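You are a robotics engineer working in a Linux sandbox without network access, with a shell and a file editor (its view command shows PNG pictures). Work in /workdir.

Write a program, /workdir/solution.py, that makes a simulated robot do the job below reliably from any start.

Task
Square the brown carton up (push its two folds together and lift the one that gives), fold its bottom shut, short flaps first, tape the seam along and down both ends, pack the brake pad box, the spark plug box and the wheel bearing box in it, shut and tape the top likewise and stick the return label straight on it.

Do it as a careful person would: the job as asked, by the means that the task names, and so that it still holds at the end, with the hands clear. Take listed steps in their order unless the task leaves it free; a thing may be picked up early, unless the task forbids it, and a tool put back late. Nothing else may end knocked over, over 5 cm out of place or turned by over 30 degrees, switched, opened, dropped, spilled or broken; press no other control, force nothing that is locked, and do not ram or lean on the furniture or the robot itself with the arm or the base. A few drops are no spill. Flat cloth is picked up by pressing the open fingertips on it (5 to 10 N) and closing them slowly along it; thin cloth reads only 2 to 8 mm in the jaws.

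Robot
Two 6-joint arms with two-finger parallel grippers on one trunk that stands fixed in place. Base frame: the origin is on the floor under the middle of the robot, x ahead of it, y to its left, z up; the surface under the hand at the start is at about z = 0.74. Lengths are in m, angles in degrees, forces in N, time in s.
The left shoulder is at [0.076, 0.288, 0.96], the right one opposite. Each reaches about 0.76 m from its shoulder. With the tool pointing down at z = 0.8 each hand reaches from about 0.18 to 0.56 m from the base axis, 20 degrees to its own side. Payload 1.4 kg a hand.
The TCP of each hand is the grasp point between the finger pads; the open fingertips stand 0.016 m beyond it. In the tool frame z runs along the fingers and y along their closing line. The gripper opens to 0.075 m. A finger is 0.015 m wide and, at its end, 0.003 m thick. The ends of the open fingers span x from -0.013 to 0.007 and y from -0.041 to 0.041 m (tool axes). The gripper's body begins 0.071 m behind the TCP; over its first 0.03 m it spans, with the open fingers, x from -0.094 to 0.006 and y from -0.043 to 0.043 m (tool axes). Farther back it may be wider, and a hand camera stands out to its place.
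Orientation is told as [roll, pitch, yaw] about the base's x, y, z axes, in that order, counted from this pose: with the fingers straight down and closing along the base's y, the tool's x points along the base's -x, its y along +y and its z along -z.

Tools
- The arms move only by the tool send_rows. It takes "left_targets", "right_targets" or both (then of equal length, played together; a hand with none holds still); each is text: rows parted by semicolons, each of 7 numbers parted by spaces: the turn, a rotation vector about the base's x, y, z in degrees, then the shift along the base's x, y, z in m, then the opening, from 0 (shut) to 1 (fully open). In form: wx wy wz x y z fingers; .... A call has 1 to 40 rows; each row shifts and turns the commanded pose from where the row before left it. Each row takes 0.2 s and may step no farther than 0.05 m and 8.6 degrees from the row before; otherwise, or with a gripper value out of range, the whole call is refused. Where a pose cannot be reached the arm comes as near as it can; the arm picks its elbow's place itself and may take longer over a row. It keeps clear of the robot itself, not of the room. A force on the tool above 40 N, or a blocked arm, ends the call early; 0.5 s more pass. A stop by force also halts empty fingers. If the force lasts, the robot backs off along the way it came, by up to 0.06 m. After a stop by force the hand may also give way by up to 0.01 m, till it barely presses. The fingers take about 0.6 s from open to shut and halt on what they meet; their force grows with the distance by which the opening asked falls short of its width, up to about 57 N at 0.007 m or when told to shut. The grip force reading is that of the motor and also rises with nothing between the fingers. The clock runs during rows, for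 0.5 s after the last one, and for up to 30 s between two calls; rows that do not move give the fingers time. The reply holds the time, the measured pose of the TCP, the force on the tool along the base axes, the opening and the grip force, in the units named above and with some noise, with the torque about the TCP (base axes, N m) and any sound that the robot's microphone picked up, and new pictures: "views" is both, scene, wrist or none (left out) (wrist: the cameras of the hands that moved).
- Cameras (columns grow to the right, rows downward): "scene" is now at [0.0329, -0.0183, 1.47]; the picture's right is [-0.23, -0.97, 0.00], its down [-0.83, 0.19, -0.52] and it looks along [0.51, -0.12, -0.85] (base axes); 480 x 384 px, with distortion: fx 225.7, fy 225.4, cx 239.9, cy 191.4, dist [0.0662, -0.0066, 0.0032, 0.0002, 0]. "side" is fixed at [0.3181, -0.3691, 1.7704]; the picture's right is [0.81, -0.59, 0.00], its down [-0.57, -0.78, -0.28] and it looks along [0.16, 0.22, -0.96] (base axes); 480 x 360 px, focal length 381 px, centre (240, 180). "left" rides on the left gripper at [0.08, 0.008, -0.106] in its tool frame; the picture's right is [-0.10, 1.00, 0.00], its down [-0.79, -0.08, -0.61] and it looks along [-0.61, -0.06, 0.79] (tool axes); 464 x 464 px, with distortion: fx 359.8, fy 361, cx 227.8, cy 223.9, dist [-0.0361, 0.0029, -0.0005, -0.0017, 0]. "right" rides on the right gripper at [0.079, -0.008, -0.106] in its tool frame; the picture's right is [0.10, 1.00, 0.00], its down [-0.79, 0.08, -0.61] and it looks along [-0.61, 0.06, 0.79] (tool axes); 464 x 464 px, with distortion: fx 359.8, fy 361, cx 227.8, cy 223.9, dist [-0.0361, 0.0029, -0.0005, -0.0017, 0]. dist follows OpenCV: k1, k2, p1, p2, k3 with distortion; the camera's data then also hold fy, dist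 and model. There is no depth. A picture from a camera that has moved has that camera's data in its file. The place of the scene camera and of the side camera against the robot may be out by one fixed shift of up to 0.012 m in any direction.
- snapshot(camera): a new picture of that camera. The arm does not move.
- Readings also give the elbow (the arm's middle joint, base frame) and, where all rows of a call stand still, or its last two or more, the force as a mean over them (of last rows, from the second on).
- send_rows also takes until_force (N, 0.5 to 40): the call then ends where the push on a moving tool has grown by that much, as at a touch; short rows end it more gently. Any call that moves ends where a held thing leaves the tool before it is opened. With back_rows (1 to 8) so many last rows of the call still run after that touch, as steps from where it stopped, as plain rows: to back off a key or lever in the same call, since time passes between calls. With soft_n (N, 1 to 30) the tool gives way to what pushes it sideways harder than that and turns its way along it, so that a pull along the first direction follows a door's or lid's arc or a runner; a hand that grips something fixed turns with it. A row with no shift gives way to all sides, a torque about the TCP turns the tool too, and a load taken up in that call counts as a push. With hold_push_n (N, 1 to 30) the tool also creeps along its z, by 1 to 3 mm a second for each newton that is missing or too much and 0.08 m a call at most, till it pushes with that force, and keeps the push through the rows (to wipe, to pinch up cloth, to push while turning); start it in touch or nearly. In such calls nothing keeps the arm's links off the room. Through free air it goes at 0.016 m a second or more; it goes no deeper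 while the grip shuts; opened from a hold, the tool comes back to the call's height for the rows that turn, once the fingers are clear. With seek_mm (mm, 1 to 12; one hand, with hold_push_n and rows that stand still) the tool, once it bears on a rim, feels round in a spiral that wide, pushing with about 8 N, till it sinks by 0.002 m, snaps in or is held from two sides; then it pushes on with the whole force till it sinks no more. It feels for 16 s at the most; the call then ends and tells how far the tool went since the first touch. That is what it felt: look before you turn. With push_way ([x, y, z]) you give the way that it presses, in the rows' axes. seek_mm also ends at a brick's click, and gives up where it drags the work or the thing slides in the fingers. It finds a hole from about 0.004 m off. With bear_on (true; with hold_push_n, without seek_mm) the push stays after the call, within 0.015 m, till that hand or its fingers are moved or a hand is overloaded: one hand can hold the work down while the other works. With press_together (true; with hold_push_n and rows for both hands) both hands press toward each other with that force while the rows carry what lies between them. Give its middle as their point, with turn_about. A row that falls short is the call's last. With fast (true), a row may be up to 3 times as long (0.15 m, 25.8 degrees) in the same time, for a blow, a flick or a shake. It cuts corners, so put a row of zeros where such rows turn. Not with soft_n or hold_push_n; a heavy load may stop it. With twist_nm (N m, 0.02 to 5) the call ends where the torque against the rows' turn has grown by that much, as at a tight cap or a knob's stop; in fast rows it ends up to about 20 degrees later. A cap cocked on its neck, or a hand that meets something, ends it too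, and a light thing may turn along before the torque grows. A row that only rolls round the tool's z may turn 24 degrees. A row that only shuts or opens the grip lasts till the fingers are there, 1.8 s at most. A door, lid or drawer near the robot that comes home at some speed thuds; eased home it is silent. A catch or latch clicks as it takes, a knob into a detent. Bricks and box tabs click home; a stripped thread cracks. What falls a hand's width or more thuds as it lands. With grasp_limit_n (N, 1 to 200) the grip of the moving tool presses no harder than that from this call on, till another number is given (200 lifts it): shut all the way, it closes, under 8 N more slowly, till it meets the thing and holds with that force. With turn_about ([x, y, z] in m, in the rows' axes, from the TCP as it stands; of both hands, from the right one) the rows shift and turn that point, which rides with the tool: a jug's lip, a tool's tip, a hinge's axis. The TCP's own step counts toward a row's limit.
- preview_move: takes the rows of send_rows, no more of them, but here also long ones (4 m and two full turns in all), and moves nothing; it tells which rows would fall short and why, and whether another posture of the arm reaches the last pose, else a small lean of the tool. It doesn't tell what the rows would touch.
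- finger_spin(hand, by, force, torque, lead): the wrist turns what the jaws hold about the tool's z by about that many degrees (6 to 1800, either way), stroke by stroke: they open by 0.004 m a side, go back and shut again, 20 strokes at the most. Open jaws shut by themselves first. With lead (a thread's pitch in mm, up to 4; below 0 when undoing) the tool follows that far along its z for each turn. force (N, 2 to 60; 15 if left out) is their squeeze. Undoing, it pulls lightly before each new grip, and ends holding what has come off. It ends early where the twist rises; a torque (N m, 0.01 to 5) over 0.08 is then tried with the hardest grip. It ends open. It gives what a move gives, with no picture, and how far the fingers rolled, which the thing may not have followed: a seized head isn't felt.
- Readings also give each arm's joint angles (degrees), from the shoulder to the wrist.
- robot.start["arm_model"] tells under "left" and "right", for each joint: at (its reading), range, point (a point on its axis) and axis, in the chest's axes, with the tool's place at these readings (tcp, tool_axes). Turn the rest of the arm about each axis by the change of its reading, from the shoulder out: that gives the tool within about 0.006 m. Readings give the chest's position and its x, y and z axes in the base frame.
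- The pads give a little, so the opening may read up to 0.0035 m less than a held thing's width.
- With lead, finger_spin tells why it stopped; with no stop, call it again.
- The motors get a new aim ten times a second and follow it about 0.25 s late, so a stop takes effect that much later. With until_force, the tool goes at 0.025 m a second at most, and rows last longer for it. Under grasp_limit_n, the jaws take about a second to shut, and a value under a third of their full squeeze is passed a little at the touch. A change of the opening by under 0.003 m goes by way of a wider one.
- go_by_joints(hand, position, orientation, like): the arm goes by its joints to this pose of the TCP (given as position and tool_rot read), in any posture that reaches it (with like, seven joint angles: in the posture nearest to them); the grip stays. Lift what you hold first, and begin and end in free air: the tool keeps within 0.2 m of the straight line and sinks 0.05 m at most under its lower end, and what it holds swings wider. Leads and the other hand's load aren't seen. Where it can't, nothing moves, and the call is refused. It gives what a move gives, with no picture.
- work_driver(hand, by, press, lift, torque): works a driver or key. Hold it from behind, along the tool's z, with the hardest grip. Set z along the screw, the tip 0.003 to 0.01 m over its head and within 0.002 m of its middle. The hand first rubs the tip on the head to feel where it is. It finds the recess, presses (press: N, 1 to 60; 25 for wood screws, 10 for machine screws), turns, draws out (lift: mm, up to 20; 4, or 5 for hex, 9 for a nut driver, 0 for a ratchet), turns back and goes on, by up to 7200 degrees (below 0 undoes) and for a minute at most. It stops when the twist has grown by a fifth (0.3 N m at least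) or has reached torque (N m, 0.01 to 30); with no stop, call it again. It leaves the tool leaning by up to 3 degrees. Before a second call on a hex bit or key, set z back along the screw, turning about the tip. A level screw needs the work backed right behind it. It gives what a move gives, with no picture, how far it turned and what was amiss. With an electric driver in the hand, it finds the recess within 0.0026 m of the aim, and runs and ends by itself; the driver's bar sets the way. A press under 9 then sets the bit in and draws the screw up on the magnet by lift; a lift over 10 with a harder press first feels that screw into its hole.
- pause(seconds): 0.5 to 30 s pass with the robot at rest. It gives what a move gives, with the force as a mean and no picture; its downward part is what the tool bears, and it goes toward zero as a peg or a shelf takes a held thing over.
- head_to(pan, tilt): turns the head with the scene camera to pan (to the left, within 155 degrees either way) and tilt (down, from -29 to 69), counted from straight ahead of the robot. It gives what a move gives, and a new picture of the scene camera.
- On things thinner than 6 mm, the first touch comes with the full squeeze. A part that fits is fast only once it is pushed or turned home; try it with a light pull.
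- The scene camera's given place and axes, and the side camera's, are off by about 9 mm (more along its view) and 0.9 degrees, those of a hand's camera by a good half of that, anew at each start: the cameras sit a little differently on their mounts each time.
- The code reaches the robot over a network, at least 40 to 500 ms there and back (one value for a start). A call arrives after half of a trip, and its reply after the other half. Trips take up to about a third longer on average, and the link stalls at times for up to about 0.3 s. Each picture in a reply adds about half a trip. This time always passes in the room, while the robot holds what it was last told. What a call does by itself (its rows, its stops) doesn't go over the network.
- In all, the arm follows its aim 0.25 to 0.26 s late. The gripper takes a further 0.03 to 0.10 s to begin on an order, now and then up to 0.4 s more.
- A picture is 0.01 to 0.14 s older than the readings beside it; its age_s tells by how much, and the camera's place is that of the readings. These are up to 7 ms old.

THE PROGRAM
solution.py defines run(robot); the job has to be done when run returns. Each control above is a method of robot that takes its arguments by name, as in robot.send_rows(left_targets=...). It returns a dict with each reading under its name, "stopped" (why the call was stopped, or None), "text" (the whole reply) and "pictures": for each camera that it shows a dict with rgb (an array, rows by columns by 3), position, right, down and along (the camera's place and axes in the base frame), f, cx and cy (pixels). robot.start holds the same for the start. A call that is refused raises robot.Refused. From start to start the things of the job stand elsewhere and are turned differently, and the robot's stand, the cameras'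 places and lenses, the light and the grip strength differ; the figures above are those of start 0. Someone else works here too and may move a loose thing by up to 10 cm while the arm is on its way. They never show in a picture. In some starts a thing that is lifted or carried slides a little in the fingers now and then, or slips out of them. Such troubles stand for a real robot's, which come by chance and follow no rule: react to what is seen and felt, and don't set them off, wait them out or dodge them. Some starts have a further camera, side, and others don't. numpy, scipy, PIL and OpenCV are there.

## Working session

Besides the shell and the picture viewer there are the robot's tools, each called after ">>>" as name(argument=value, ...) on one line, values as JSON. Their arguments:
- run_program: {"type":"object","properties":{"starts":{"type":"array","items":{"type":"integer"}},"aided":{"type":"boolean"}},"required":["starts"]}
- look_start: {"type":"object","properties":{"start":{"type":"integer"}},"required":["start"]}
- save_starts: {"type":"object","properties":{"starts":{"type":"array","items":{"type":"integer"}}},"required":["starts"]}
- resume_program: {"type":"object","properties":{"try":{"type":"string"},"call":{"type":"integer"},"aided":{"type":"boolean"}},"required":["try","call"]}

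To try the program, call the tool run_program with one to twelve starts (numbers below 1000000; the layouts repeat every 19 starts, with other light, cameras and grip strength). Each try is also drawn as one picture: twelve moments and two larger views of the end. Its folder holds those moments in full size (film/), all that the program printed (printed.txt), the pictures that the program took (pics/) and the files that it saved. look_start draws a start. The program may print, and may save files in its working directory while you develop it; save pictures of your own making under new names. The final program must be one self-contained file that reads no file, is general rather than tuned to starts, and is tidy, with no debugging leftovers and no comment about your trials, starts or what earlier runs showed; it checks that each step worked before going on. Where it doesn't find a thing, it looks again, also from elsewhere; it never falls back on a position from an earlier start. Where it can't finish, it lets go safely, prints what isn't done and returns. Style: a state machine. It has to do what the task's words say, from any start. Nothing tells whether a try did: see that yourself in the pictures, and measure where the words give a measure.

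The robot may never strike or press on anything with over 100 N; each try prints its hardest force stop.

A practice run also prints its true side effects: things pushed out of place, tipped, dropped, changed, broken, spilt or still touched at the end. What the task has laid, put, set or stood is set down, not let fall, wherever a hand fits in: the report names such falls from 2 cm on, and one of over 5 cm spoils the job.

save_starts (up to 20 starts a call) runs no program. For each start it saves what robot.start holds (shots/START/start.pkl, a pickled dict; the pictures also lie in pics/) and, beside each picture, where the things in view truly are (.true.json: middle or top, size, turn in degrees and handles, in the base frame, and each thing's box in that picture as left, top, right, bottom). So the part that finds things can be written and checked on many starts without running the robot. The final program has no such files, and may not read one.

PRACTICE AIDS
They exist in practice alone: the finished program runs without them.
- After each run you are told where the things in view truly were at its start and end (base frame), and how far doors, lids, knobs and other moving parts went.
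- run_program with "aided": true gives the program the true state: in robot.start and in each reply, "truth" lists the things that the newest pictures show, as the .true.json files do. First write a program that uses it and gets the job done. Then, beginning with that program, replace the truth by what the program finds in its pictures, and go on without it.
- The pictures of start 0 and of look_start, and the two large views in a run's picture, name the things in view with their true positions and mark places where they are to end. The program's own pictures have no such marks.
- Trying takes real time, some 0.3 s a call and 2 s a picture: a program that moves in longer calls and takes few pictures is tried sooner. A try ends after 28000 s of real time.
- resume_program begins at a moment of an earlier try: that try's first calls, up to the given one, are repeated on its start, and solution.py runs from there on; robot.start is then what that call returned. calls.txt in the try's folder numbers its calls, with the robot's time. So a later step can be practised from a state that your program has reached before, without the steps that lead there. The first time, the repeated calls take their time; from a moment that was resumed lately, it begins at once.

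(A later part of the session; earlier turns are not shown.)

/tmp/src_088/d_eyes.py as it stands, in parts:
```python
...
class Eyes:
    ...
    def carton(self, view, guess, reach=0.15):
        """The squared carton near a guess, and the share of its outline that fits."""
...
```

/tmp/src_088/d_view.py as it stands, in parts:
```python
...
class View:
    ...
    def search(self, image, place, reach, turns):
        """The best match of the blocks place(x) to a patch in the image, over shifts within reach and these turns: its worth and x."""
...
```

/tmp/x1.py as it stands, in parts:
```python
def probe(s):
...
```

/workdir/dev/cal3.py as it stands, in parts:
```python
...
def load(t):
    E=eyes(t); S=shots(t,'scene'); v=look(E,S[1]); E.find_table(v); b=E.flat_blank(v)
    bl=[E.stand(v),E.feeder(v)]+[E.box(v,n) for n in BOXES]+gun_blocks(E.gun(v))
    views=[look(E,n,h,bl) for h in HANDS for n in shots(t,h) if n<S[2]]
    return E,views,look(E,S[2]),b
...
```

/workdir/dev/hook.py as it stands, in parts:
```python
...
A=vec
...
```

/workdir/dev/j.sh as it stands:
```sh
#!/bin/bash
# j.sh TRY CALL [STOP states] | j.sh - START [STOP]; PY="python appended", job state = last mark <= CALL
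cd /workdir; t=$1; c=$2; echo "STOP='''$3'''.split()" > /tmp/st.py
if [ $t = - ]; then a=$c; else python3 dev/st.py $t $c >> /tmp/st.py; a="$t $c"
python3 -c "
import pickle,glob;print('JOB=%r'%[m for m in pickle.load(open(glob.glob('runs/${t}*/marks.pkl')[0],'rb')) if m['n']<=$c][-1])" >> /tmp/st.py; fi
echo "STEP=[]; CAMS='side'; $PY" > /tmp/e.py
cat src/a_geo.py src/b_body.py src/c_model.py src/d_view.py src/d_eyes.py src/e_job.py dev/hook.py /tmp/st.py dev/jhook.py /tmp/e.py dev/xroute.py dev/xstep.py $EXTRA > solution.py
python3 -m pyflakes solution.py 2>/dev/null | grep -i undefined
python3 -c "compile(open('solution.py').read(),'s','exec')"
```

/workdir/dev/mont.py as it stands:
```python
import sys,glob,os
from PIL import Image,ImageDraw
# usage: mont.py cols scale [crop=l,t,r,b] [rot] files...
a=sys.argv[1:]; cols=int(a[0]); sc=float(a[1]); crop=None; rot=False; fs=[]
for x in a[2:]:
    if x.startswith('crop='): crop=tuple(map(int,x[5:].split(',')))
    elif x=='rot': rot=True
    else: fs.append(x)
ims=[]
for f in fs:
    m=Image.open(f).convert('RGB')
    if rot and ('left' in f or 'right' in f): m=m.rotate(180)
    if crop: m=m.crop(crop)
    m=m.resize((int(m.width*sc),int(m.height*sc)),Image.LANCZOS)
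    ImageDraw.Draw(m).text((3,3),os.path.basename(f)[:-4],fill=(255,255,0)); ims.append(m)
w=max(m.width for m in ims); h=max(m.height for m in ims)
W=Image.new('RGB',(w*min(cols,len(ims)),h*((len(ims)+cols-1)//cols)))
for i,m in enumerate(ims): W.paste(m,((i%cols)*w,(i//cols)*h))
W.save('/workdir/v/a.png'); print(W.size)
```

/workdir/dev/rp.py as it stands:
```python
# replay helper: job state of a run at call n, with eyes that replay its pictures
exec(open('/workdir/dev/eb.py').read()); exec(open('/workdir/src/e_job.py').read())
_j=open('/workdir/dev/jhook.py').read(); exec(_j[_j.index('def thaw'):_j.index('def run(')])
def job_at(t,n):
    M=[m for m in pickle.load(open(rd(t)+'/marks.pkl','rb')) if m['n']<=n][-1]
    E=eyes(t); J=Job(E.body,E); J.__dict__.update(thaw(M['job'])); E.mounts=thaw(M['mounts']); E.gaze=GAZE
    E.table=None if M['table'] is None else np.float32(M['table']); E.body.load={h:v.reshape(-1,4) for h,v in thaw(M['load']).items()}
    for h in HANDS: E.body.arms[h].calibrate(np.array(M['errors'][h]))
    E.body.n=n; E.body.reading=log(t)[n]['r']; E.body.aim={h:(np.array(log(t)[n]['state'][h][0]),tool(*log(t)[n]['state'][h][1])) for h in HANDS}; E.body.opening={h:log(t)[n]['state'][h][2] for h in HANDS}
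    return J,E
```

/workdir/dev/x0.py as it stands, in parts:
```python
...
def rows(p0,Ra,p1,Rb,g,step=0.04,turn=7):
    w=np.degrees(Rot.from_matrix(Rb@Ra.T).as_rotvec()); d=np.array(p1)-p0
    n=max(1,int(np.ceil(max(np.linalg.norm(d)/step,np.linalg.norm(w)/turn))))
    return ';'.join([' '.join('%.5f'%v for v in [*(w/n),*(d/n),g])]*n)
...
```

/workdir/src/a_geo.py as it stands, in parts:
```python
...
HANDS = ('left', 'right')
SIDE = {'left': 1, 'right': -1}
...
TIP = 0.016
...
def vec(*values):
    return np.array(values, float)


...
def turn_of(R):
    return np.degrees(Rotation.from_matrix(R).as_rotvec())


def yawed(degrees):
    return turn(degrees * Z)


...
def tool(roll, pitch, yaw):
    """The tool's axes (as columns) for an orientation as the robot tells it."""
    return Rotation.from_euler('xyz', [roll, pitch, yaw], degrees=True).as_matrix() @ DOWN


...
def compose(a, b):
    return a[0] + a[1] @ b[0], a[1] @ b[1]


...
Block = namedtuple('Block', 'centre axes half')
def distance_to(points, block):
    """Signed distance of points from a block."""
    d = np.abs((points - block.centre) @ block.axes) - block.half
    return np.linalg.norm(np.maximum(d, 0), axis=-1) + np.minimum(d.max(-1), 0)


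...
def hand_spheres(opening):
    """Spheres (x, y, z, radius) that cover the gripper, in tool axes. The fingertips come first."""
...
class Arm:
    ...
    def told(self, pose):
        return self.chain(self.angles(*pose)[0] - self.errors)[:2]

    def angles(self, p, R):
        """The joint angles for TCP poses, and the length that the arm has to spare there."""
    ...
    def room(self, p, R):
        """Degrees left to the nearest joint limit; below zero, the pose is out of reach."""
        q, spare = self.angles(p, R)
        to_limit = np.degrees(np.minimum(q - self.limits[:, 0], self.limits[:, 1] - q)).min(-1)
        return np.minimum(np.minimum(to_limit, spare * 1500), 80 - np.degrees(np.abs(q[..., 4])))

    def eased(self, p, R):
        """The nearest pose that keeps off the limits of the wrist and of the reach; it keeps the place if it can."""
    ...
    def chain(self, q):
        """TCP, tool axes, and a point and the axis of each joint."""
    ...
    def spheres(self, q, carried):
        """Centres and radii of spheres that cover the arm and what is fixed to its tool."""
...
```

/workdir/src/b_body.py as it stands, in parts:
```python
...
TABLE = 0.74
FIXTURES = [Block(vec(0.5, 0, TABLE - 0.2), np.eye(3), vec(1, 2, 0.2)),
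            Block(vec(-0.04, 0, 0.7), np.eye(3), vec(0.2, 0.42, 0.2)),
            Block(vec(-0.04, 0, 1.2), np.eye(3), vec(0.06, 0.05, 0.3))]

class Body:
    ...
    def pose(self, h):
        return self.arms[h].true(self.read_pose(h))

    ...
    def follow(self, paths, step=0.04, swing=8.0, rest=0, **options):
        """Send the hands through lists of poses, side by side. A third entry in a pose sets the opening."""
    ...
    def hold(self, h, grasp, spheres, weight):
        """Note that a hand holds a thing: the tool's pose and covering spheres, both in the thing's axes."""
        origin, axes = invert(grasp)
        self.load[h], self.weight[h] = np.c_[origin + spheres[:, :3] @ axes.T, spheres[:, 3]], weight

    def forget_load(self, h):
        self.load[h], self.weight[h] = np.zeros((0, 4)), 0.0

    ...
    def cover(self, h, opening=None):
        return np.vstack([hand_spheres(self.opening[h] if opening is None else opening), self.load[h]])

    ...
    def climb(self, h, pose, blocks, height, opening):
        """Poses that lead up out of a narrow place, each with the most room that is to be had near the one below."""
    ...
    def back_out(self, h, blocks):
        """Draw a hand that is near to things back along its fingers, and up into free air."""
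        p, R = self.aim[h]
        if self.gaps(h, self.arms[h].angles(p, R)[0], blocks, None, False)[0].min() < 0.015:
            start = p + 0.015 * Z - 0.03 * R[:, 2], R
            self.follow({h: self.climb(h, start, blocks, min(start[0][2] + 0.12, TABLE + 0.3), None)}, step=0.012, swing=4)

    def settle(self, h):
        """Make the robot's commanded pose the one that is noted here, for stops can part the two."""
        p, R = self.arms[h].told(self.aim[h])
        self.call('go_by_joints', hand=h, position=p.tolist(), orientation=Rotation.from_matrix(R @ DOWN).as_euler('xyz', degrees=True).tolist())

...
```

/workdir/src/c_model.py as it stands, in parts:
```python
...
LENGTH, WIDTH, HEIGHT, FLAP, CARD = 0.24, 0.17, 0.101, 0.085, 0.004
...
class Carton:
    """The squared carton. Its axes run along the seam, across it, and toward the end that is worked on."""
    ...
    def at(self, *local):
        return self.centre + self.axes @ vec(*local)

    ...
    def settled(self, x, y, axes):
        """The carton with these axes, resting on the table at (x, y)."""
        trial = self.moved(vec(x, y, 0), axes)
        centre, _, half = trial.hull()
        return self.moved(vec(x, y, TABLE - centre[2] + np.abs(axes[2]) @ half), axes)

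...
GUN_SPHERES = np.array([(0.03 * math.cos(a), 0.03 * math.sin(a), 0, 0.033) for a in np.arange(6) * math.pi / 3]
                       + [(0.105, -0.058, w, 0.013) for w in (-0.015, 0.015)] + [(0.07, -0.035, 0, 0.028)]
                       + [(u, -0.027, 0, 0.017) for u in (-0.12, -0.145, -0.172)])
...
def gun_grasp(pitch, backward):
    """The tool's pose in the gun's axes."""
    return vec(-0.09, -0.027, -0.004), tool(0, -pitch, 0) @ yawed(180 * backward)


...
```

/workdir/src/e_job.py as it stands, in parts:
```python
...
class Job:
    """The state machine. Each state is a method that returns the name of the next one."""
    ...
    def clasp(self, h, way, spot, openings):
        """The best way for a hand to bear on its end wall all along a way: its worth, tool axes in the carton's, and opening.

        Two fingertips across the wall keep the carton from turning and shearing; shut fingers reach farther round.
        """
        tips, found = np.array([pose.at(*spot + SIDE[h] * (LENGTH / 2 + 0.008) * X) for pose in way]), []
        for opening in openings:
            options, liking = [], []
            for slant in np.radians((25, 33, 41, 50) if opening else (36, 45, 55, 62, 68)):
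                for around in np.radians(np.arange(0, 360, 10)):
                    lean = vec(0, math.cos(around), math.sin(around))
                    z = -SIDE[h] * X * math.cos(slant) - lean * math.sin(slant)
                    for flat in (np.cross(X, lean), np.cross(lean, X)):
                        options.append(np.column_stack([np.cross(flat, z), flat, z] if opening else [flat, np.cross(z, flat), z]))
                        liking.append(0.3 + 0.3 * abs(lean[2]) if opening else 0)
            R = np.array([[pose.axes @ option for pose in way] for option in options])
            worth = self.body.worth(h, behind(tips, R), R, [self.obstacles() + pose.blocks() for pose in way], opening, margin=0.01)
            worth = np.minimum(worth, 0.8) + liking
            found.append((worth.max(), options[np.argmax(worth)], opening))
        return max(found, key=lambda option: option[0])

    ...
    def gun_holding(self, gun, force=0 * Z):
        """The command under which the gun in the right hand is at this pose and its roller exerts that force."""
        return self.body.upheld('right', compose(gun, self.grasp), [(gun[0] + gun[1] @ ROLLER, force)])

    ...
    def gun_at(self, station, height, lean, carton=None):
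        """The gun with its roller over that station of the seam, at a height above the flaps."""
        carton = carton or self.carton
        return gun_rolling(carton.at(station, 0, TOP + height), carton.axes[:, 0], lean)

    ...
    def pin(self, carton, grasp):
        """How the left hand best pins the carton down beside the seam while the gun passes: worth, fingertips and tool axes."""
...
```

```bash
cd /workdir; python3 - <<'E'
p='src/b_body.py'; s=open(p).read()
s=s.replace("""            Block(vec(-0.04, 0, 0.7), np.eye(3), vec(0.2, 0.42, 0.2)),
            Block(vec(-0.04, 0, 1.2), np.eye(3), vec(0.06, 0.05, 0.3))]""","""            Block(vec(-0.04, 0, 0.7), np.eye(3), vec(0.212, 0.42, 0.21)),
            Block(vec(-0.04, 0, 1.2), np.eye(3), vec(0.07, 0.06, 0.3)),
            Block(vec(-0.02, 0, 1.38), np.eye(3), vec(0.11, 0.09, 0.16))]""")
a=s.index("        p, R = self.aim[h]\n        if self.gaps(h"); b=s.index('    def settle(self')
s=s[:a]+'''        p, R = self.aim[h]
        spots = np.array([p, p + 0.015 * Z - 0.03 * R[:, 2], p + 0.03 * Z - 0.012 * R[:, 2]])
        gaps = self.gaps(h, self.arms[h].angles(spots, np.array([R] * 3))[0], blocks, None, False)[0].min(1)
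        if gaps[0] < 0.015:
            start = spots[1 if gaps[1] > min(gaps[2], 0.005) - 0.005 else 2], R
            self.follow({h: self.climb(h, start, blocks, min(start[0][2] + 0.12, TABLE + 0.3), None)}, step=0.012, swing=4)

'''+s[b:]
open(p,'w').write(s)
p='src/e_job.py'; s=open(p).read()
s=s.replace('''        tips, found = np.array([pose.at(*spot + SIDE[h] * (LENGTH / 2 + 0.008) * X) for pose in way]), []
''','''        gaps, way = [0.008] * len(way) + [0.035] * 2, [*way, way[0], way[-1]]
        tips, found = np.array([pose.at(*spot + SIDE[h] * (LENGTH / 2 + gap) * X) for pose, gap in zip(way, gaps)]), []
''')
open(p,'w').write(s)
E
cat > /tmp/map.py <<'E'
exec(open('dev/rp.py').read())
J,E=job_at('088',271); B=E.body; J.grasp=gun_grasp(20,True); B.hold('right',J.grasp,GUN_SPHERES,3.6); J.things={'stand':J.things['stand']._replace(centre=vec(2,0,0))}; J.gun=None
import builtins; pr=print; print=lambda *a,**k:None
legs=sys.argv[1]=='1'
for x in (0.33,0.36,0.39,0.42,0.45):
  for y in (-0.1,-0.15,-0.2):
    row=[]
    for hd in (122,129,136,143):
        K=Carton(J.carton.centre,np.eye(3),[90]*4,legs).settled(x,y,yawed(hd)); al=K.axes[:,0]
        g=lambda *w:J.gun_at(*w,K)
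        P=[J.gun_holding(g(-0.175,-0.045,-20)),J.gun_holding(g(-0.136,-0.045,-20),6*al),J.gun_holding(g(0.147,0,62)),J.gun_holding(g(0.136,-0.052,62),-6*al),compose(g(0.136,-0.052,62),J.grasp),J.gun_holding(g(0.2,-0.04,22))]
        p,R=(np.array([a[k] for a in P]) for k in (0,1)); room=B.arms['right'].room(p,R)
        gap=B.gaps('right',B.arms['right'].angles(p,R)[0],[],0.3,False)[0].min()
        w=J.pin(K,J.grasp)[0]; K.flaps=[90,90,48,48]; B.forget_load('right')
        c=[J.clasp(h,[K],0*Z,(0.65,0))[0] for h in HANDS]; B.hold('right',J.grasp,GUN_SPHERES,3.6)
        row.append('%3d %3d g%3d p%.1f c%.1f %.1f'%(room[:2].min(),room[2:].min(),gap*1e3,w,*c))
    pr(x,y,' | '.join(row))
E
(python3 /tmp/map.py 1 > /tmp/m1.txt &  python3 /tmp/map.py 0 > /tmp/m0.txt; wait); cat /tmp/m1.txt; echo; cat /tmp/m0.txt
```

```text
0.33 -0.1  19  -4 g-57 p-0.1 c0.8 1.4 |  16  -2 g-74 p0.4 c0.8 1.4 |  13   0 g-97 p1.0 c0.8 1.3 |  10   1 g-82 p1.0 c0.4 0.8
0.33 -0.15  13  -4 g-57 p0.6 c0.8 1.4 |  10  -3 g-85 p1.0 c0.8 1.3 |   8  -2 g-90 p1.0 c0.8 0.8 |   6  -1 g-85 p1.0 c0.4 0.8
0.33 -0.2   8  -5 g-61 p0.9 c0.8 1.3 |   6  -4 g-82 p1.0 c0.8 0.8 |   5  -4 g-89 p1.0 c0.8 0.8 |   4  -4 g-66 p1.0 c0.4 0.8
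0.36 -0.1  21  -1 g-46 p-0.4 c1.3 1.4 |  17   0 g-53 p0.4 c0.8 1.4 |  13   3 g-77 p1.0 c0.8 1.2 |  10   5 g-79 p1.0 c0.8 0.8
0.36 -0.15  14  -1 g-45 p0.5 c1.3 1.4 |  11   0 g-58 p0.9 c0.8 1.3 |   9   1 g-74 p1.0 c0.8 0.8 |   6   3 g-95 p1.0 c0.8 0.8
0.36 -0.2   9  -1 g-34 p0.9 c1.3 1.1 |   7   0 g-59 p1.0 c0.8 0.8 |   5   0 g-87 p1.0 c0.8 0.8 |   0   0 g-58 p1.0 c0.8 0.7
0.39 -0.1  22   1 g-30 p-0.4 c1.4 1.4 |  18   4 g-40 p0.4 c1.4 1.3 |  14   7 g-52 p0.9 c0.8 0.8 |  11  10 g-70 p1.0 c0.8 0.8
0.39 -0.15  16   2 g-27 p0.3 c1.4 1.3 |  12   4 g-36 p0.9 c1.4 0.8 |   9   6 g-53 p1.0 c0.8 0.8 |   4   9 g-75 p1.0 c0.8 0.7
0.39 -0.2  11   2 g-22 p0.6 c1.4 0.8 |   8   4 g-32 p1.0 c1.4 0.8 |   6   5 g-56 p1.0 c0.8 0.8 |   0   6 g-49 p1.0 c0.8 0.4
0.42 -0.1  23   5 g-18 p-0.3 c1.4 1.4 |  19   8 g-22 p0.3 c1.4 1.3 |  15  12 g-27 p0.9 c1.4 0.8 |   0  16 g-41 p1.0 c0.8 0.7
0.42 -0.15  17   5 g-10 p0.1 c1.4 1.3 |  13   9 g-15 p0.7 c1.4 0.8 |  10  12 g-27 p1.0 c1.4 0.8 |   0  15 g-42 p1.0 c0.8 0.7
0.42 -0.2  12   6 g -1 p0.3 c1.4 0.8 |   9   9 g -8 p0.9 c1.4 0.8 |   0  11 g-22 p1.0 c1.4 0.7 |   0  14 g-42 p1.0 c0.8 0.1
0.45 -0.1  24   8 g -2 p-0.5 c1.4 1.3 |  19  12 g -3 p0.3 c1.4 1.0 |  14  17 g -3 p0.9 c1.4 0.8 |   0  21 g-17 p1.0 c1.4 0.7
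0.45 -0.15  18  10 g  0 p-0.2 c1.4 1.2 |  14  13 g  7 p0.5 c1.4 0.8 |   0  17 g -3 p1.0 c1.4 0.7 |   0  21 g-10 p1.0 c1.4 0.5
0.45 -0.2  14  11 g 13 p-0.0 c1.4 0.8 |   2  14 g 14 p0.8 c1.4 0.7 |   0  18 g  7 p1.0 c1.4 0.7 |   0  17 g -9 p1.0 c1.4 -0.1

0.33 -0.1  19  -4 g-49 p-0.7 c0.8 1.4 |  16  -2 g-75 p0.4 c0.8 1.4 |  13   0 g-97 p1.0 c0.7 1.4 |  10   1 g-84 p1.0 c-0.1 1.3
0.33 -0.15  13  -4 g-54 p0.7 c0.8 1.4 |  10  -3 g-85 p1.0 c0.7 1.4 |   8  -2 g-89 p1.0 c0.6 1.4 |   6  -1 g-84 p1.0 c-1.4 0.8
0.33 -0.2   8  -5 g-62 p1.0 c0.8 1.4 |   6  -4 g-82 p1.0 c0.7 1.4 |   5  -4 g-88 p1.0 c0.3 0.8 |   4  -4 g-66 p1.0 c-1.3 0.8
0.36 -0.1  21  -1 g-39 p-0.4 c1.1 1.4 |  17   0 g-53 p0.4 c0.8 1.4 |  13   3 g-77 p1.0 c0.8 1.4 |  10   5 g-81 p1.0 c0.6 0.8
0.36 -0.15  14  -1 g-39 p0.6 c1.1 1.4 |  11   0 g-58 p1.0 c0.8 1.4 |   9   1 g-74 p1.0 c0.8 0.9 |   6   3 g-95 p1.0 c0.5 0.8
0.36 -0.2   9  -1 g-39 p1.0 c1.1 1.4 |   7   0 g-59 p1.0 c0.8 0.9 |   5   0 g-88 p1.0 c0.7 0.8 |   4   0 g-60 p1.0 c0.5 0.8
0.39 -0.1  22   1 g-39 p-0.1 c1.4 1.4 |  18   4 g-39 p0.5 c1.1 1.4 |  14   7 g-52 p1.0 c0.8 1.3 |  11  10 g-69 p1.0 c0.8 0.8
0.39 -0.15  16   2 g-39 p0.6 c1.4 1.4 |  12   4 g-39 p0.9 c1.1 1.3 |   9   6 g-53 p1.0 c0.8 0.8 |   7   9 g-75 p1.0 c0.8 0.8
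0.39 -0.2  11   2 g-39 p0.9 c1.4 1.3 |   8   4 g-39 p1.0 c1.1 0.8 |   6   5 g-56 p1.0 c0.8 0.8 |   5   6 g-50 p1.0 c0.8 0.8
0.42 -0.1  23   5 g-19 p-0.1 c1.4 1.4 |  19   8 g-35 p0.5 c1.4 1.3 |  15  12 g-39 p1.0 c1.1 0.8 |  11  16 g-41 p1.0 c0.8 0.8
0.42 -0.15  17   5 g-19 p0.5 c1.4 1.4 |  13   9 g-35 p0.9 c1.4 0.8 |  10  12 g-39 p1.0 c1.1 0.8 |   7  15 g-42 p1.0 c0.8 0.8
0.42 -0.2  12   6 g-20 p0.6 c1.4 1.0 |   9   9 g-35 p1.0 c1.4 0.8 |   7  11 g-39 p1.0 c1.1 0.8 |   0   9 g-43 p1.0 c0.8 0.7
0.45 -0.1  24   8 g  0 p-0.3 c1.4 1.4 |  19  12 g -6 p0.5 c1.4 1.2 |  15  17 g-22 p0.9 c1.4 0.8 |   9  21 g-29 p1.0 c1.4 0.8
0.45 -0.15  18  10 g  0 p0.4 c1.4 1.3 |  14  13 g -6 p0.9 c1.4 0.8 |  11  17 g-22 p1.0 c1.4 0.8 |   0  20 g-29 p1.0 c1.4 0.7
0.45 -0.2  14  11 g  5 p0.6 c1.4 0.8 |  10  14 g -6 p0.8 c1.4 0.8 |   0  18 g-22 p1.0 c1.4 0.7 |   0   9 g-29 p1.0 c1.4 0.1
```

```bash
cd /workdir; cat > /tmp/map2.py <<'E'
exec(open('dev/rp.py').read())
J,E=job_at('088',271); B=E.body; J.grasp=gun_grasp(20,True); B.hold('right',J.grasp,GUN_SPHERES,3.6)
for legs in (1,0):
 for x,y,hd in ((.39,-.205,126),(.39,-.16,136),(.42,-.17,131),(.34,-.18,124)):
    K=Carton(J.carton.centre,np.eye(3),[90]*4,legs).settled(x,y,yawed(hd)); al=K.axes[:,0]; print(legs,x,y,hd)
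    g=lambda *w:J.gun_at(*w,K)
    for w,f in (((0.06,0.01,36),-7*Z),((0.147,0,62),0*Z),((0.136,-0.052,62),-6*al),((0.136,-0.052,62),0*Z),((0.2,-0.04,22),0*Z)):
        q=B.arms['right'].angles(*J.gun_holding(g(*w),f))[0]; c,r=B.arms['right'].spheres(q,B.cover('right',0.3))
        G=np.array([distance_to(c,b)-r for b in FIXTURES]); G[:,-2:]=1; G2=G.copy(); G2[:,44:56]=1
        print('   ',w,np.degrees(q).round(),*['%s %d %s'%(np.unravel_index(a.argmin(),a.shape),a.min()*1e3,c[a.argmin()%len(r)].round(2)) for a in (G2,G[:,44:56])][:1], 'gun %d'%(G[:,44:56].min()*1e3))
E
python3 /tmp/map2.py | sed 's/np.int64//g'
```

```text
1 0.39 -0.205 126
    (0.06, 0.01, 36) [ 62. -30. 114.  29. -35.  23.] ((3), (56)) 41 [ 0.17 -0.1   1.22] gun 146
    (0.147, 0, 62) [ 92.   2. 108.   8. -73.  37.] ((2), (59)) -23 [ 0.05 -0.04  1.14] gun 107
    (0.136, -0.052, 62) [ 89.   6. 119.  -2. -77.  42.] ((2), (59)) -11 [ 0.06 -0.05  1.08] gun 85
    (0.136, -0.052, 62) [ 91.   6. 118.  -7. -72.  38.] ((2), (59)) -17 [ 0.06 -0.04  1.08] gun 74
    (0.2, -0.04, 22) [ 77. -21. 110.  25. -47.   4.] ((3), (58)) -10 [ 0.1  -0.11  1.26] gun 83
1 0.39 -0.16 136
    (0.06, 0.01, 36) [ 65. -31. 115.  28. -28.  26.] ((3), (56)) 28 [ 0.15 -0.1   1.22] gun 138
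    (0.147, 0, 62) [ 98.  -2. 113.   2. -70.  41.] ((2), (57)) -55 [0.01 0.04 1.17] gun 82
    (0.136, -0.052, 62) [ 96.   3. 124.  -8. -73.  47.] ((2), (57)) -38 [0.03 0.03 1.1 ] gun 65
    (0.136, -0.052, 62) [ 97.   3. 122. -13. -68.  43.] ((2), (57)) -47 [0.02 0.03 1.11] gun 52
    (0.2, -0.04, 22) [ 82. -23. 112.  22. -42.   7.] ((3), (56)) -31 [ 0.09 -0.05  1.22] gun 58
1 0.42 -0.17 131
    (0.06, 0.01, 36) [ 58. -24. 112.  25. -27.  27.] ((3), (59)) 45 [ 0.15 -0.16  1.21] gun 163
    (0.147, 0, 62) [ 90.   2. 110.  -2. -66.  45.] ((2), (59)) -14 [ 0.06 -0.04  1.13] gun 117
    (0.136, -0.052, 62) [ 87.   7. 120. -12. -70.  50.] ((2), (59)) -1 [ 0.07 -0.05  1.07] gun 96
    (0.136, -0.052, 62) [ 89.   7. 119. -16. -65.  46.] ((2), (59)) -8 [ 0.07 -0.04  1.08] gun 87
    (0.2, -0.04, 22) [ 74. -18. 108.  19. -39.   9.] ((3), (59)) -8 [ 0.11 -0.12  1.21] gun 102
1 0.34 -0.18 124
    (0.06, 0.01, 36) [ 77. -26. 110.  34. -50.  14.] ((3), (56)) -10 [ 0.12 -0.07  1.22] gun 102
    (0.147, 0, 62) [ 98.  12.  92.  34. -80.  17.] ((2), (59)) -59 [0.02 0.02 1.16] gun 73
    (0.136, -0.052, 62) [ 96.  14. 104.  24. -84.  24.] ((2), (59)) -46 [0.03 0.   1.1 ] gun 65
    (0.136, -0.052, 62) [ 97.  14. 103.  19. -80.  20.] ((2), (59)) -53 [0.02 0.01 1.1 ] gun 46
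    (0.2, -0.04, 22) [ 88. -13. 102.  33. -58.  -6.] ((3), (57)) -55 [0.07 0.01 1.24] gun 37
0 0.39 -0.205 126
    (0.06, 0.01, 36) [ 62. -29. 133.   9. -35.  23.] ((1), (43)) 60 [ 0.21 -0.18  0.98] gun 82
    (0.147, 0, 62) [ 92.  12. 119. -13. -73.  37.] ((2), (59)) -23 [ 0.05 -0.03  1.05] gun 52
    (0.136, -0.052, 62) [ 89.  22. 126. -24. -77.  42.] ((1), (34)) -23 [0.15 0.   0.9 ] gun 19
    (0.136, -0.052, 62) [ 91.  21. 125. -29. -72.  38.] ((1), (43)) -31 [ 0.13 -0.08  0.9 ] gun 23
    (0.2, -0.04, 22) [ 77. -17. 127.   3. -47.   4.] ((3), (58)) 19 [ 0.1  -0.1   1.17] gun 66
0 0.39 -0.16 136
    (0.06, 0.01, 36) [ 65. -30. 134.   8. -28.  26.] ((3), (57)) 51 [ 0.16 -0.09  1.16] gun 79
    (0.147, 0, 62) [ 98.  10. 123. -20. -70.  41.] ((2), (57)) -54 [0.01 0.04 1.08] gun 24
    (0.136, -0.052, 62) [ 96.  21. 130. -32. -73.  47.] ((2), (57)) -38 [0.03 0.03 1.01] gun -1
    (0.136, -0.052, 62) [ 97.  20. 129. -36. -68.  43.] ((2), (57)) -47 [0.02 0.03 1.03] gun 7
    (0.2, -0.04, 22) [ 82. -19. 129.   1. -42.   7.] ((3), (57)) 20 [ 0.1  -0.04  1.16] gun 43
0 0.42 -0.17 131
    (0.06, 0.01, 36) [ 58. -22. 130.   4. -27.  27.] ((3), (58)) 66 [ 0.15 -0.15  1.17] gun 78
    (0.147, 0, 62) [ 90.  14. 120. -23. -66.  45.] ((2), (59)) -14 [ 0.06 -0.03  1.04] gun 66
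    (0.136, -0.052, 62) [ 87.  24. 126. -34. -70.  50.] ((1), (34)) -23 [0.16 0.01 0.9 ] gun 23
    (0.136, -0.052, 62) [ 89.  23. 125. -39. -65.  46.] ((1), (43)) -31 [ 0.15 -0.06  0.9 ] gun 28
    (0.2, -0.04, 22) [ 74. -13. 125.  -2. -39.   9.] ((3), (58)) 25 [ 0.12 -0.1   1.17] gun 69
0 0.34 -0.18 124
    (0.06, 0.01, 36) [ 77. -25. 129.  14. -50.  14.] ((3), (58)) 21 [ 0.1  -0.13  1.18] gun 82
    (0.147, 0, 62) [ 98.  20. 103.  15. -80.  17.] ((2), (59)) -59 [0.02 0.02 1.07] gun 17
    (0.136, -0.052, 62) [ 96.  26. 112.   5. -84.  24.] ((2), (59)) -46 [0.03 0.   1.01] gun 5
    (0.136, -0.052, 62) [ 97.  26. 110.  -0. -80.  20.] ((2), (59)) -54 [0.02 0.01 1.02] gun 9
    (0.2, -0.04, 22) [ 88.  -9. 119.  13. -58.  -6.] ((2), (59)) 0 [ 0.07 -0.09  1.14] gun 25
```

```bash
cd /workdir; cat > /tmp/x.py <<'E'
def exp(s):
    b=s.body; out=[]; h='right'; A=b.arms[h]; s.grasp=gun_grasp(20,True); b.hold('right',s.grasp,GUN_SPHERES,3.6)
    for legs in (1,0):
      for y in (-0.1,-0.16,-0.22):
        for hd in (120,128,136):
          for w,f in (((0.147,0,60),0),((0.136,-0.052,60),6),((0.136,-0.052,60),0),((0.18,-0.05,30),0)):
            xs=np.arange(0.49,0.3,-0.006); Q=[]
            for x in xs:
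                K=Carton(s.carton.centre,np.eye(3),[90]*4,legs).settled(x,y,yawed(hd))
                Q.append(A.angles(*A.told(A.eased(*s.gun_holding(s.gun_at(*w,K),-f*K.axes[:,0]))))[0])
            now=A.told(b.aim[h]); q0=A.angles(*now)[0]; rows=[]
            for qq in [q0+(Q[0]-q0)*f for f in np.linspace(0.125,1,8)][:-1]+Q:
                g2=A.chain(qq)[:2]; rows.append(np.r_[turn_of(g2[1]@now[1].T),g2[0]-now[0],0.3]); now=g2
            t=b.robot.preview_move(**{h+'_targets':';'.join(' '.join('%.5f'%v for v in r_) for r_ in rows)})['text']
            out.append((legs,y,hd,w,f,xs,np.array(Q),t))
    pickle.dump(out,open('probe.pkl','wb'))
    return 'end'
Job.exp=exp
E
PY="JOB['state']='exp'" EXTRA=/tmp/x.py dev/j.sh 085 175 ""
```

```text
(no output)
```

>>> resume_program(try="085_start14", call=175, aided=true)

```text
start 14: the program ran to its end; ended at 416 s after 72 calls; force stops 0; side effects: none; picture: runs/091_start14/film.png
truly, at the start (base frame, m): brown carton middle [0.46, -0.06, 0.742], turned -90.0 degrees; brake pad box middle [0.321, 0.267, 0.757], turned -93.0 degrees; brown carton inside top [0.415, -0.06, 0.828], turned -90.0 degrees; spark plug box middle [0.365, 0.119, 0.753], turned -65.0 degrees; wheel bearing box middle [0.545, 0.323, 0.752], turned 61.0 degrees; return label middle [0.585, 0.19, 0.815], turned -90.0 degrees; brown carton front bottom flap middle [0.366, -0.06, 0.742], turned to 0.0 degrees (shut 90.0, open 0.0); brown carton left bottom flap middle [0.37, -0.025, 0.749], turned to 0.0 degrees (shut 90.0, open 0.0); brown carton back bottom flap middle [0.366, -0.23, 0.752], turned to 0.0 degrees (shut 90.0, open 0.0); brown carton left wall middle [0.46, -0.025, 0.749], turned to 2.0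 degrees (shut 90.0, open 0.0); brown carton back wall middle [0.46, -0.23, 0.752], turned to 178.0 degrees (shut 90.0, open 0.0); brown carton left top flap middle [0.55, -0.025, 0.749], turned to 0.0 degrees (shut 90.0, open 0.0); brown carton front top flap middle [0.554, -0.06, 0.742], turned to 0.0 degrees (shut 90.0, open 0.0); label feeder middle [0.611, 0.19, 0.777], turned -90.0 degrees; brown carton back top flap middle [0.554, -0.23, 0.752], turned to 0.0 degrees (shut 90.0, open 0.0)
truly, at the end (base frame, m): brown carton middle [0.322, -0.247, 0.876], turned -54.0 degrees; brake pad box middle [0.321, 0.267, 0.757], turned -93.0 degrees; brown carton inside top [0.392, -0.195, 0.921], turned -54.0 degrees; spark plug box middle [0.431, 0.181, 0.753], turned -65.0 degrees; wheel bearing box middle [0.545, 0.323, 0.752], turned 61.0 degrees; return label middle [0.585, 0.19, 0.815], turned -90.0 degrees; brown carton front bottom flap middle [0.35, -0.226, 0.953], turned to 53.2 degrees (shut 90.0, open 0.0); brown carton right bottom flap middle [0.437, -0.258, 0.921], turned to 93.4 degrees (shut 90.0, open 0.0); brown carton front top flap middle [0.321, -0.247, 0.783], turned to -0.7 degrees (shut 90.0, open 0.0); red tape gun middle [0.484, -0.481, 0.769], turned 10.0 degrees; yellow filter element middle [0.02, 0.875, 0.769], turned 0.0 degrees; brown carton right top flap middle [0.463, -0.293, 0.787], turned to 0.0 degrees (shut 90.0, open 0.0)
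truly, parts that move: brown carton front bottom flap turns from 90 (shut) to 0 (open) degrees: 0 at the start, 0 to 53.2 on the way, 53.2 at the end; brown carton left bottom flap turns from 90 (shut) to 0 (open) degrees: 0 at the start, 0 to 0 on the way, 0 at the end; brown carton back bottom flap turns from 90 (shut) to 0 (open) degrees: 0 at the start, 0 to 0 on the way, 0 at the end; brown carton left wall turns from 90 (shut) to 0 (open) degrees: 2 at the start, 2 to 2 on the way, 2 at the end; brown carton back wall turns from 90 (shut) to 0 (open) degrees: 178 at the start, 178 to 178 on the way, 178 at the end; brown carton left top flap turns from 90 (shut) to 0 (open) degrees: 0 at the start, 0 to 0 on the way, 0 at the end; brown carton front top flap turns from 90 (shut) to 0 (open) degrees: 0 at the start, -0.7 to 0 on the way, -0.7 at the end; brown carton back top flap turns from 90 (shut) to 0 (open) degrees: 0 at the start, 0 to 0 on the way, 0 at the end
## 175 exp
## 175 end
```

```bash
cd /workdir; cat > /tmp/pb2.py <<'E'
exec(open('dev/rp.py').read())
J,E=job_at('085',175); B=E.body
D=pickle.load(open(glob.glob('runs/091*/probe.pkl')[0],'rb')); line=''
for i,(legs,y,hd,w,f,xs,Q,t) in enumerate(D):
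    m=re.search(r"\(row (\d+): ([^;]*)",t)
    if m:
        k=int(m.group(1))-8; c,r=B.arms['right'].spheres(Q[max(k,0)],hand_spheres(0.3)); G=np.array([distance_to(c,b)-r for b in FIXTURES]); G[:,-2:]=1
        a,s_=np.unravel_index(G.argmin(),G.shape)
        line+=' | %s %.3f f%d s%d %d'%(m.group(2).split()[-1][:4],xs[k] if k>=0 else k,a,s_,G.min()*1e3)
    else: line+=' | ok'
    if i%4==3: print(legs,y,hd,line); line=''
E
python3 /tmp/pb2.py
```

```text
1 -0.1 120  | body 0.310 f2 s49 -61 | ok | body 0.304 f2 s49 -61 | ok
1 -0.1 128  | body 0.352 f2 s48 -56 | body 0.340 f2 s47 -56 | body 0.352 f2 s47 -58 | body 0.316 f3 s46 -57
1 -0.1 136  | body 0.400 f2 s47 -45 | body 0.376 f2 s47 -50 | body 0.388 f2 s47 -48 | body 0.328 f2 s44 -56
1 -0.16 120  | body 0.316 f2 s48 -61 | body 0.304 f2 s48 -61 | body 0.316 f2 s48 -57 | ok
1 -0.16 128  | body 0.370 f2 s47 -48 | body 0.358 f2 s47 -45 | body 0.364 f2 s47 -47 | body 0.310 f2 s45 -60
1 -0.16 136  | body 0.388 f2 s45 -58 | body 0.376 f2 s45 -56 | body 0.382 f2 s45 -57 | body 0.328 f2 s45 -59
1 -0.22 120  | body 0.340 f2 s47 -46 | body 0.328 f2 s47 -46 | body 0.334 f2 s47 -47 | ok
1 -0.22 128  | body 0.364 f2 s45 -57 | body 0.352 f2 s45 -57 | body 0.358 f2 s45 -57 | body 0.310 f2 s45 -61
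1 -0.22 136  | body 0.388 f2 s45 -59 | body 0.376 f2 s45 -59 | body 0.376 f2 s45 -64 | ok
0 -0.1 120  | body 0.310 f2 s49 -62 | body 0.322 f2 s49 -41 | body 0.328 f2 s49 -45 | ok
0 -0.1 128  | body 0.352 f2 s48 -57 | body 0.334 f2 s48 -59 | body 0.346 f2 s48 -57 | body 0.322 f2 s47 -45
0 -0.1 136  | body 0.400 f2 s47 -45 | body 0.376 f2 s47 -50 | body 0.388 f2 s47 -49 | body 0.328 f2 s44 -56
0 -0.16 120  | body 0.316 f2 s48 -62 | ok | body 0.310 f2 s48 -63 | ok
0 -0.16 128  | body 0.370 f2 s47 -48 | body 0.358 f2 s47 -45 | body 0.364 f2 s47 -47 | body 0.310 f2 s45 -60
0 -0.16 136  | body 0.388 f2 s45 -59 | body 0.376 f2 s45 -55 | body 0.382 f2 s45 -57 | body 0.328 f2 s45 -59
0 -0.22 120  | body 0.340 f2 s47 -46 | body 0.328 f2 s47 -46 | body 0.334 f2 s47 -47 | ok
0 -0.22 128  | body 0.364 f2 s45 -57 | body 0.352 f2 s45 -56 | body 0.358 f2 s45 -57 | body 0.310 f2 s45 -61
0 -0.22 136  | body 0.388 f2 s45 -59 | body 0.376 f2 s45 -58 | body 0.376 f2 s45 -64 | ok
```

```bash
cd /workdir; cat > /tmp/x.py <<'E'
def exp(s):
    b=s.body; h='right'; A=b.arms[h]
    def probe(P,R):
        Q=A.angles(P,np.array([R]*len(P)))[0]; now=A.told(b.aim[h]); q0=A.angles(*now)[0]; rows=[]; mid=A.angles(vec(.35,-.15,1.0),R)[0]
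        for qq in [q0+(mid-q0)*f for f in (.2,.4,.6,.8,1)]+[mid+(Q[0]-mid)*f for f in (.33,.66)]+list(Q):
            g2=A.chain(qq)[:2]; rows.append(np.r_[turn_of(g2[1]@now[1].T),g2[0]-now[0],0]); now=g2
        t=b.robot.preview_move(**{h+'_targets':';'.join(' '.join('%.5f'%v for v in r_) for r_ in rows)})['text']
        m=re.search(r"\(row (\d+): ([^;]*)",t)
        if not m: return 'ok'
        k=int(m.group(1))-8
        c,r=A.spheres(Q[max(k,0)],hand_spheres(0))
        return '%s %d tip %s cam %s'%(m.group(2).split()[-1],k,(P[max(k,0)]+TIP*R[:,2]).round(3),c[43].round(3))
    for x,y in ((0.15,0),(0.1,0),(0.05,0),(0.12,-0.1),(0.17,-0.05)):
        print('down',probe(np.array([vec(x,y,z) for z in np.arange(1.0,0.77,-0.007)]),tool(0,0,70)))
    for z in (0.9,0.87,0.84,0.8):
        print('in',probe(np.array([vec(x,-0.03,z) for x in np.arange(0.28,0.05,-0.007)]),tool(0,0,90)))
    for z in (0.9,0.84,0.8):
        print('cam first',probe(np.array([vec(x,-0.03,z-0.11) for x in np.arange(0.36,0.13,-0.007)]),tool(0,0,0)))
    for x in (0.25,0.3):
        print('cam down',probe(np.array([vec(x,0.02,z) for z in np.arange(1.0,0.77,-0.007)]),tool(0,-70,30)))
    return 'end'
Job.exp=exp
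E
PY="JOB['state']='exp'" EXTRA=/tmp/x.py dev/j.sh 085 175 ""; python3 dev/mont.py 1 2 crop=0,120,300,360 start0/pics/000_side.png
```

```text
(600, 480)
```

>>> resume_program(try="085_start14", call=175, aided=true)

```text
start 14: the program ran to its end; ended at 403 s after 14 calls; force stops 0; side effects: none; picture: runs/092_start14/film.png
truly, at the start (base frame, m): brown carton middle [0.46, -0.06, 0.742], turned -90.0 degrees; brake pad box middle [0.321, 0.267, 0.757], turned -93.0 degrees; brown carton inside top [0.415, -0.06, 0.828], turned -90.0 degrees; spark plug box middle [0.365, 0.119, 0.753], turned -65.0 degrees; wheel bearing box middle [0.545, 0.323, 0.752], turned 61.0 degrees; return label middle [0.585, 0.19, 0.815], turned -90.0 degrees; brown carton front bottom flap middle [0.366, -0.06, 0.742], turned to 0.0 degrees (shut 90.0, open 0.0); brown carton left bottom flap middle [0.37, -0.025, 0.749], turned to 0.0 degrees (shut 90.0, open 0.0); brown carton back bottom flap middle [0.366, -0.23, 0.752], turned to 0.0 degrees (shut 90.0, open 0.0); brown carton left wall middle [0.46, -0.025, 0.749], turned to 2.0 degrees (shut 90.0, open 0.0); brown carton back wall middle [0.46, -0.23, 0.752], turned to 178.0 degrees (shut 90.0, open 0.0); brown carton left top flap middle [0.55, -0.025, 0.749], turned to 0.0 degrees (shut 90.0, open 0.0); brown carton front top flap middle [0.554, -0.06, 0.742], turned to 0.0 degrees (shut 90.0, open 0.0); label feeder middle [0.611, 0.19, 0.777], turned -90.0 degrees; brown carton back top flap middle [0.554, -0.23, 0.752], turned to 0.0 degrees (shut 90.0, open 0.0)
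truly, at the end (base frame, m): brown carton middle [0.322, -0.247, 0.876], turned -54.0 degrees; brake pad box middle [0.321, 0.267, 0.757], turned -93.0 degrees; brown carton inside top [0.392, -0.195, 0.921], turned -54.0 degrees; spark plug box middle [0.431, 0.181, 0.753], turned -65.0 degrees; wheel bearing box middle [0.545, 0.323, 0.752], turned 61.0 degrees; return label middle [0.585, 0.19, 0.815], turned -90.0 degrees; brown carton front bottom flap middle [0.35, -0.226, 0.953], turned to 53.2 degrees (shut 90.0, open 0.0); brown carton right bottom flap middle [0.437, -0.258, 0.921], turned to 93.4 degrees (shut 90.0, open 0.0); brown carton front top flap middle [0.321, -0.247, 0.783], turned to -0.7 degrees (shut 90.0, open 0.0); red tape gun middle [0.484, -0.481, 0.769], turned 10.0 degrees; yellow filter element middle [0.02, 0.875, 0.769], turned 0.0 degrees; brown carton right top flap middle [0.463, -0.293, 0.787], turned to 0.0 degrees (shut 90.0, open 0.0)
truly, parts that move: brown carton front bottom flap turns from 90 (shut) to 0 (open) degrees: 0 at the start, 0 to 53.2 on the way, 53.2 at the end; brown carton left bottom flap turns from 90 (shut) to 0 (open) degrees: 0 at the start, 0 to 0 on the way, 0 at the end; brown carton back bottom flap turns from 90 (shut) to 0 (open) degrees: 0 at the start, 0 to 0 on the way, 0 at the end; brown carton left wall turns from 90 (shut) to 0 (open) degrees: 2 at the start, 2 to 2 on the way, 2 at the end; brown carton back wall turns from 90 (shut) to 0 (open) degrees: 178 at the start, 178 to 178 on the way, 178 at the end; brown carton left top flap turns from 90 (shut) to 0 (open) degrees: 0 at the start, 0 to 0 on the way, 0 at the end; brown carton front top flap turns from 90 (shut) to 0 (open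) degrees: 0 at the start, -0.7 to 0 on the way, -0.7 at the end; brown carton back top flap turns from 90 (shut) to 0 (open) degrees: 0 at the start, 0 to 0 on the way, 0 at the end
## 175 exp
down body 18 tip [0.15  0.    0.858] cam [ 0.12  -0.082  0.987]
down body 18 tip [0.1   0.    0.858] cam [ 0.07  -0.082  0.987]
down body 18 tip [0.05  0.    0.858] cam [ 0.02  -0.082  0.987]
down body 18 tip [ 0.12  -0.1    0.858] cam [ 0.09  -0.182  0.987]
down body 21 tip [ 0.17  -0.05   0.837] cam [ 0.14  -0.132  0.966]
in ok
in body 17 tip [ 0.161 -0.03   0.854] cam [ 0.161 -0.117  0.983]
in body 16 tip [ 0.168 -0.03   0.824] cam [ 0.168 -0.117  0.953]
in body 14 tip [ 0.182 -0.03   0.784] cam [ 0.182 -0.117  0.913]
cam first body 28 tip [ 0.164 -0.03   0.774] cam [ 0.077 -0.03   0.903]
cam first body 14 tip [ 0.262 -0.03   0.714] cam [ 0.175 -0.03   0.843]
cam first body 14 tip [ 0.262 -0.03   0.674] cam [ 0.175 -0.03   0.803]
cam down body 13 tip [0.263 0.028 0.904] cam [ 0.132 -0.048  0.866]
cam down body 16 tip [0.313 0.028 0.883] cam [ 0.182 -0.048  0.845]
## 175 end
```

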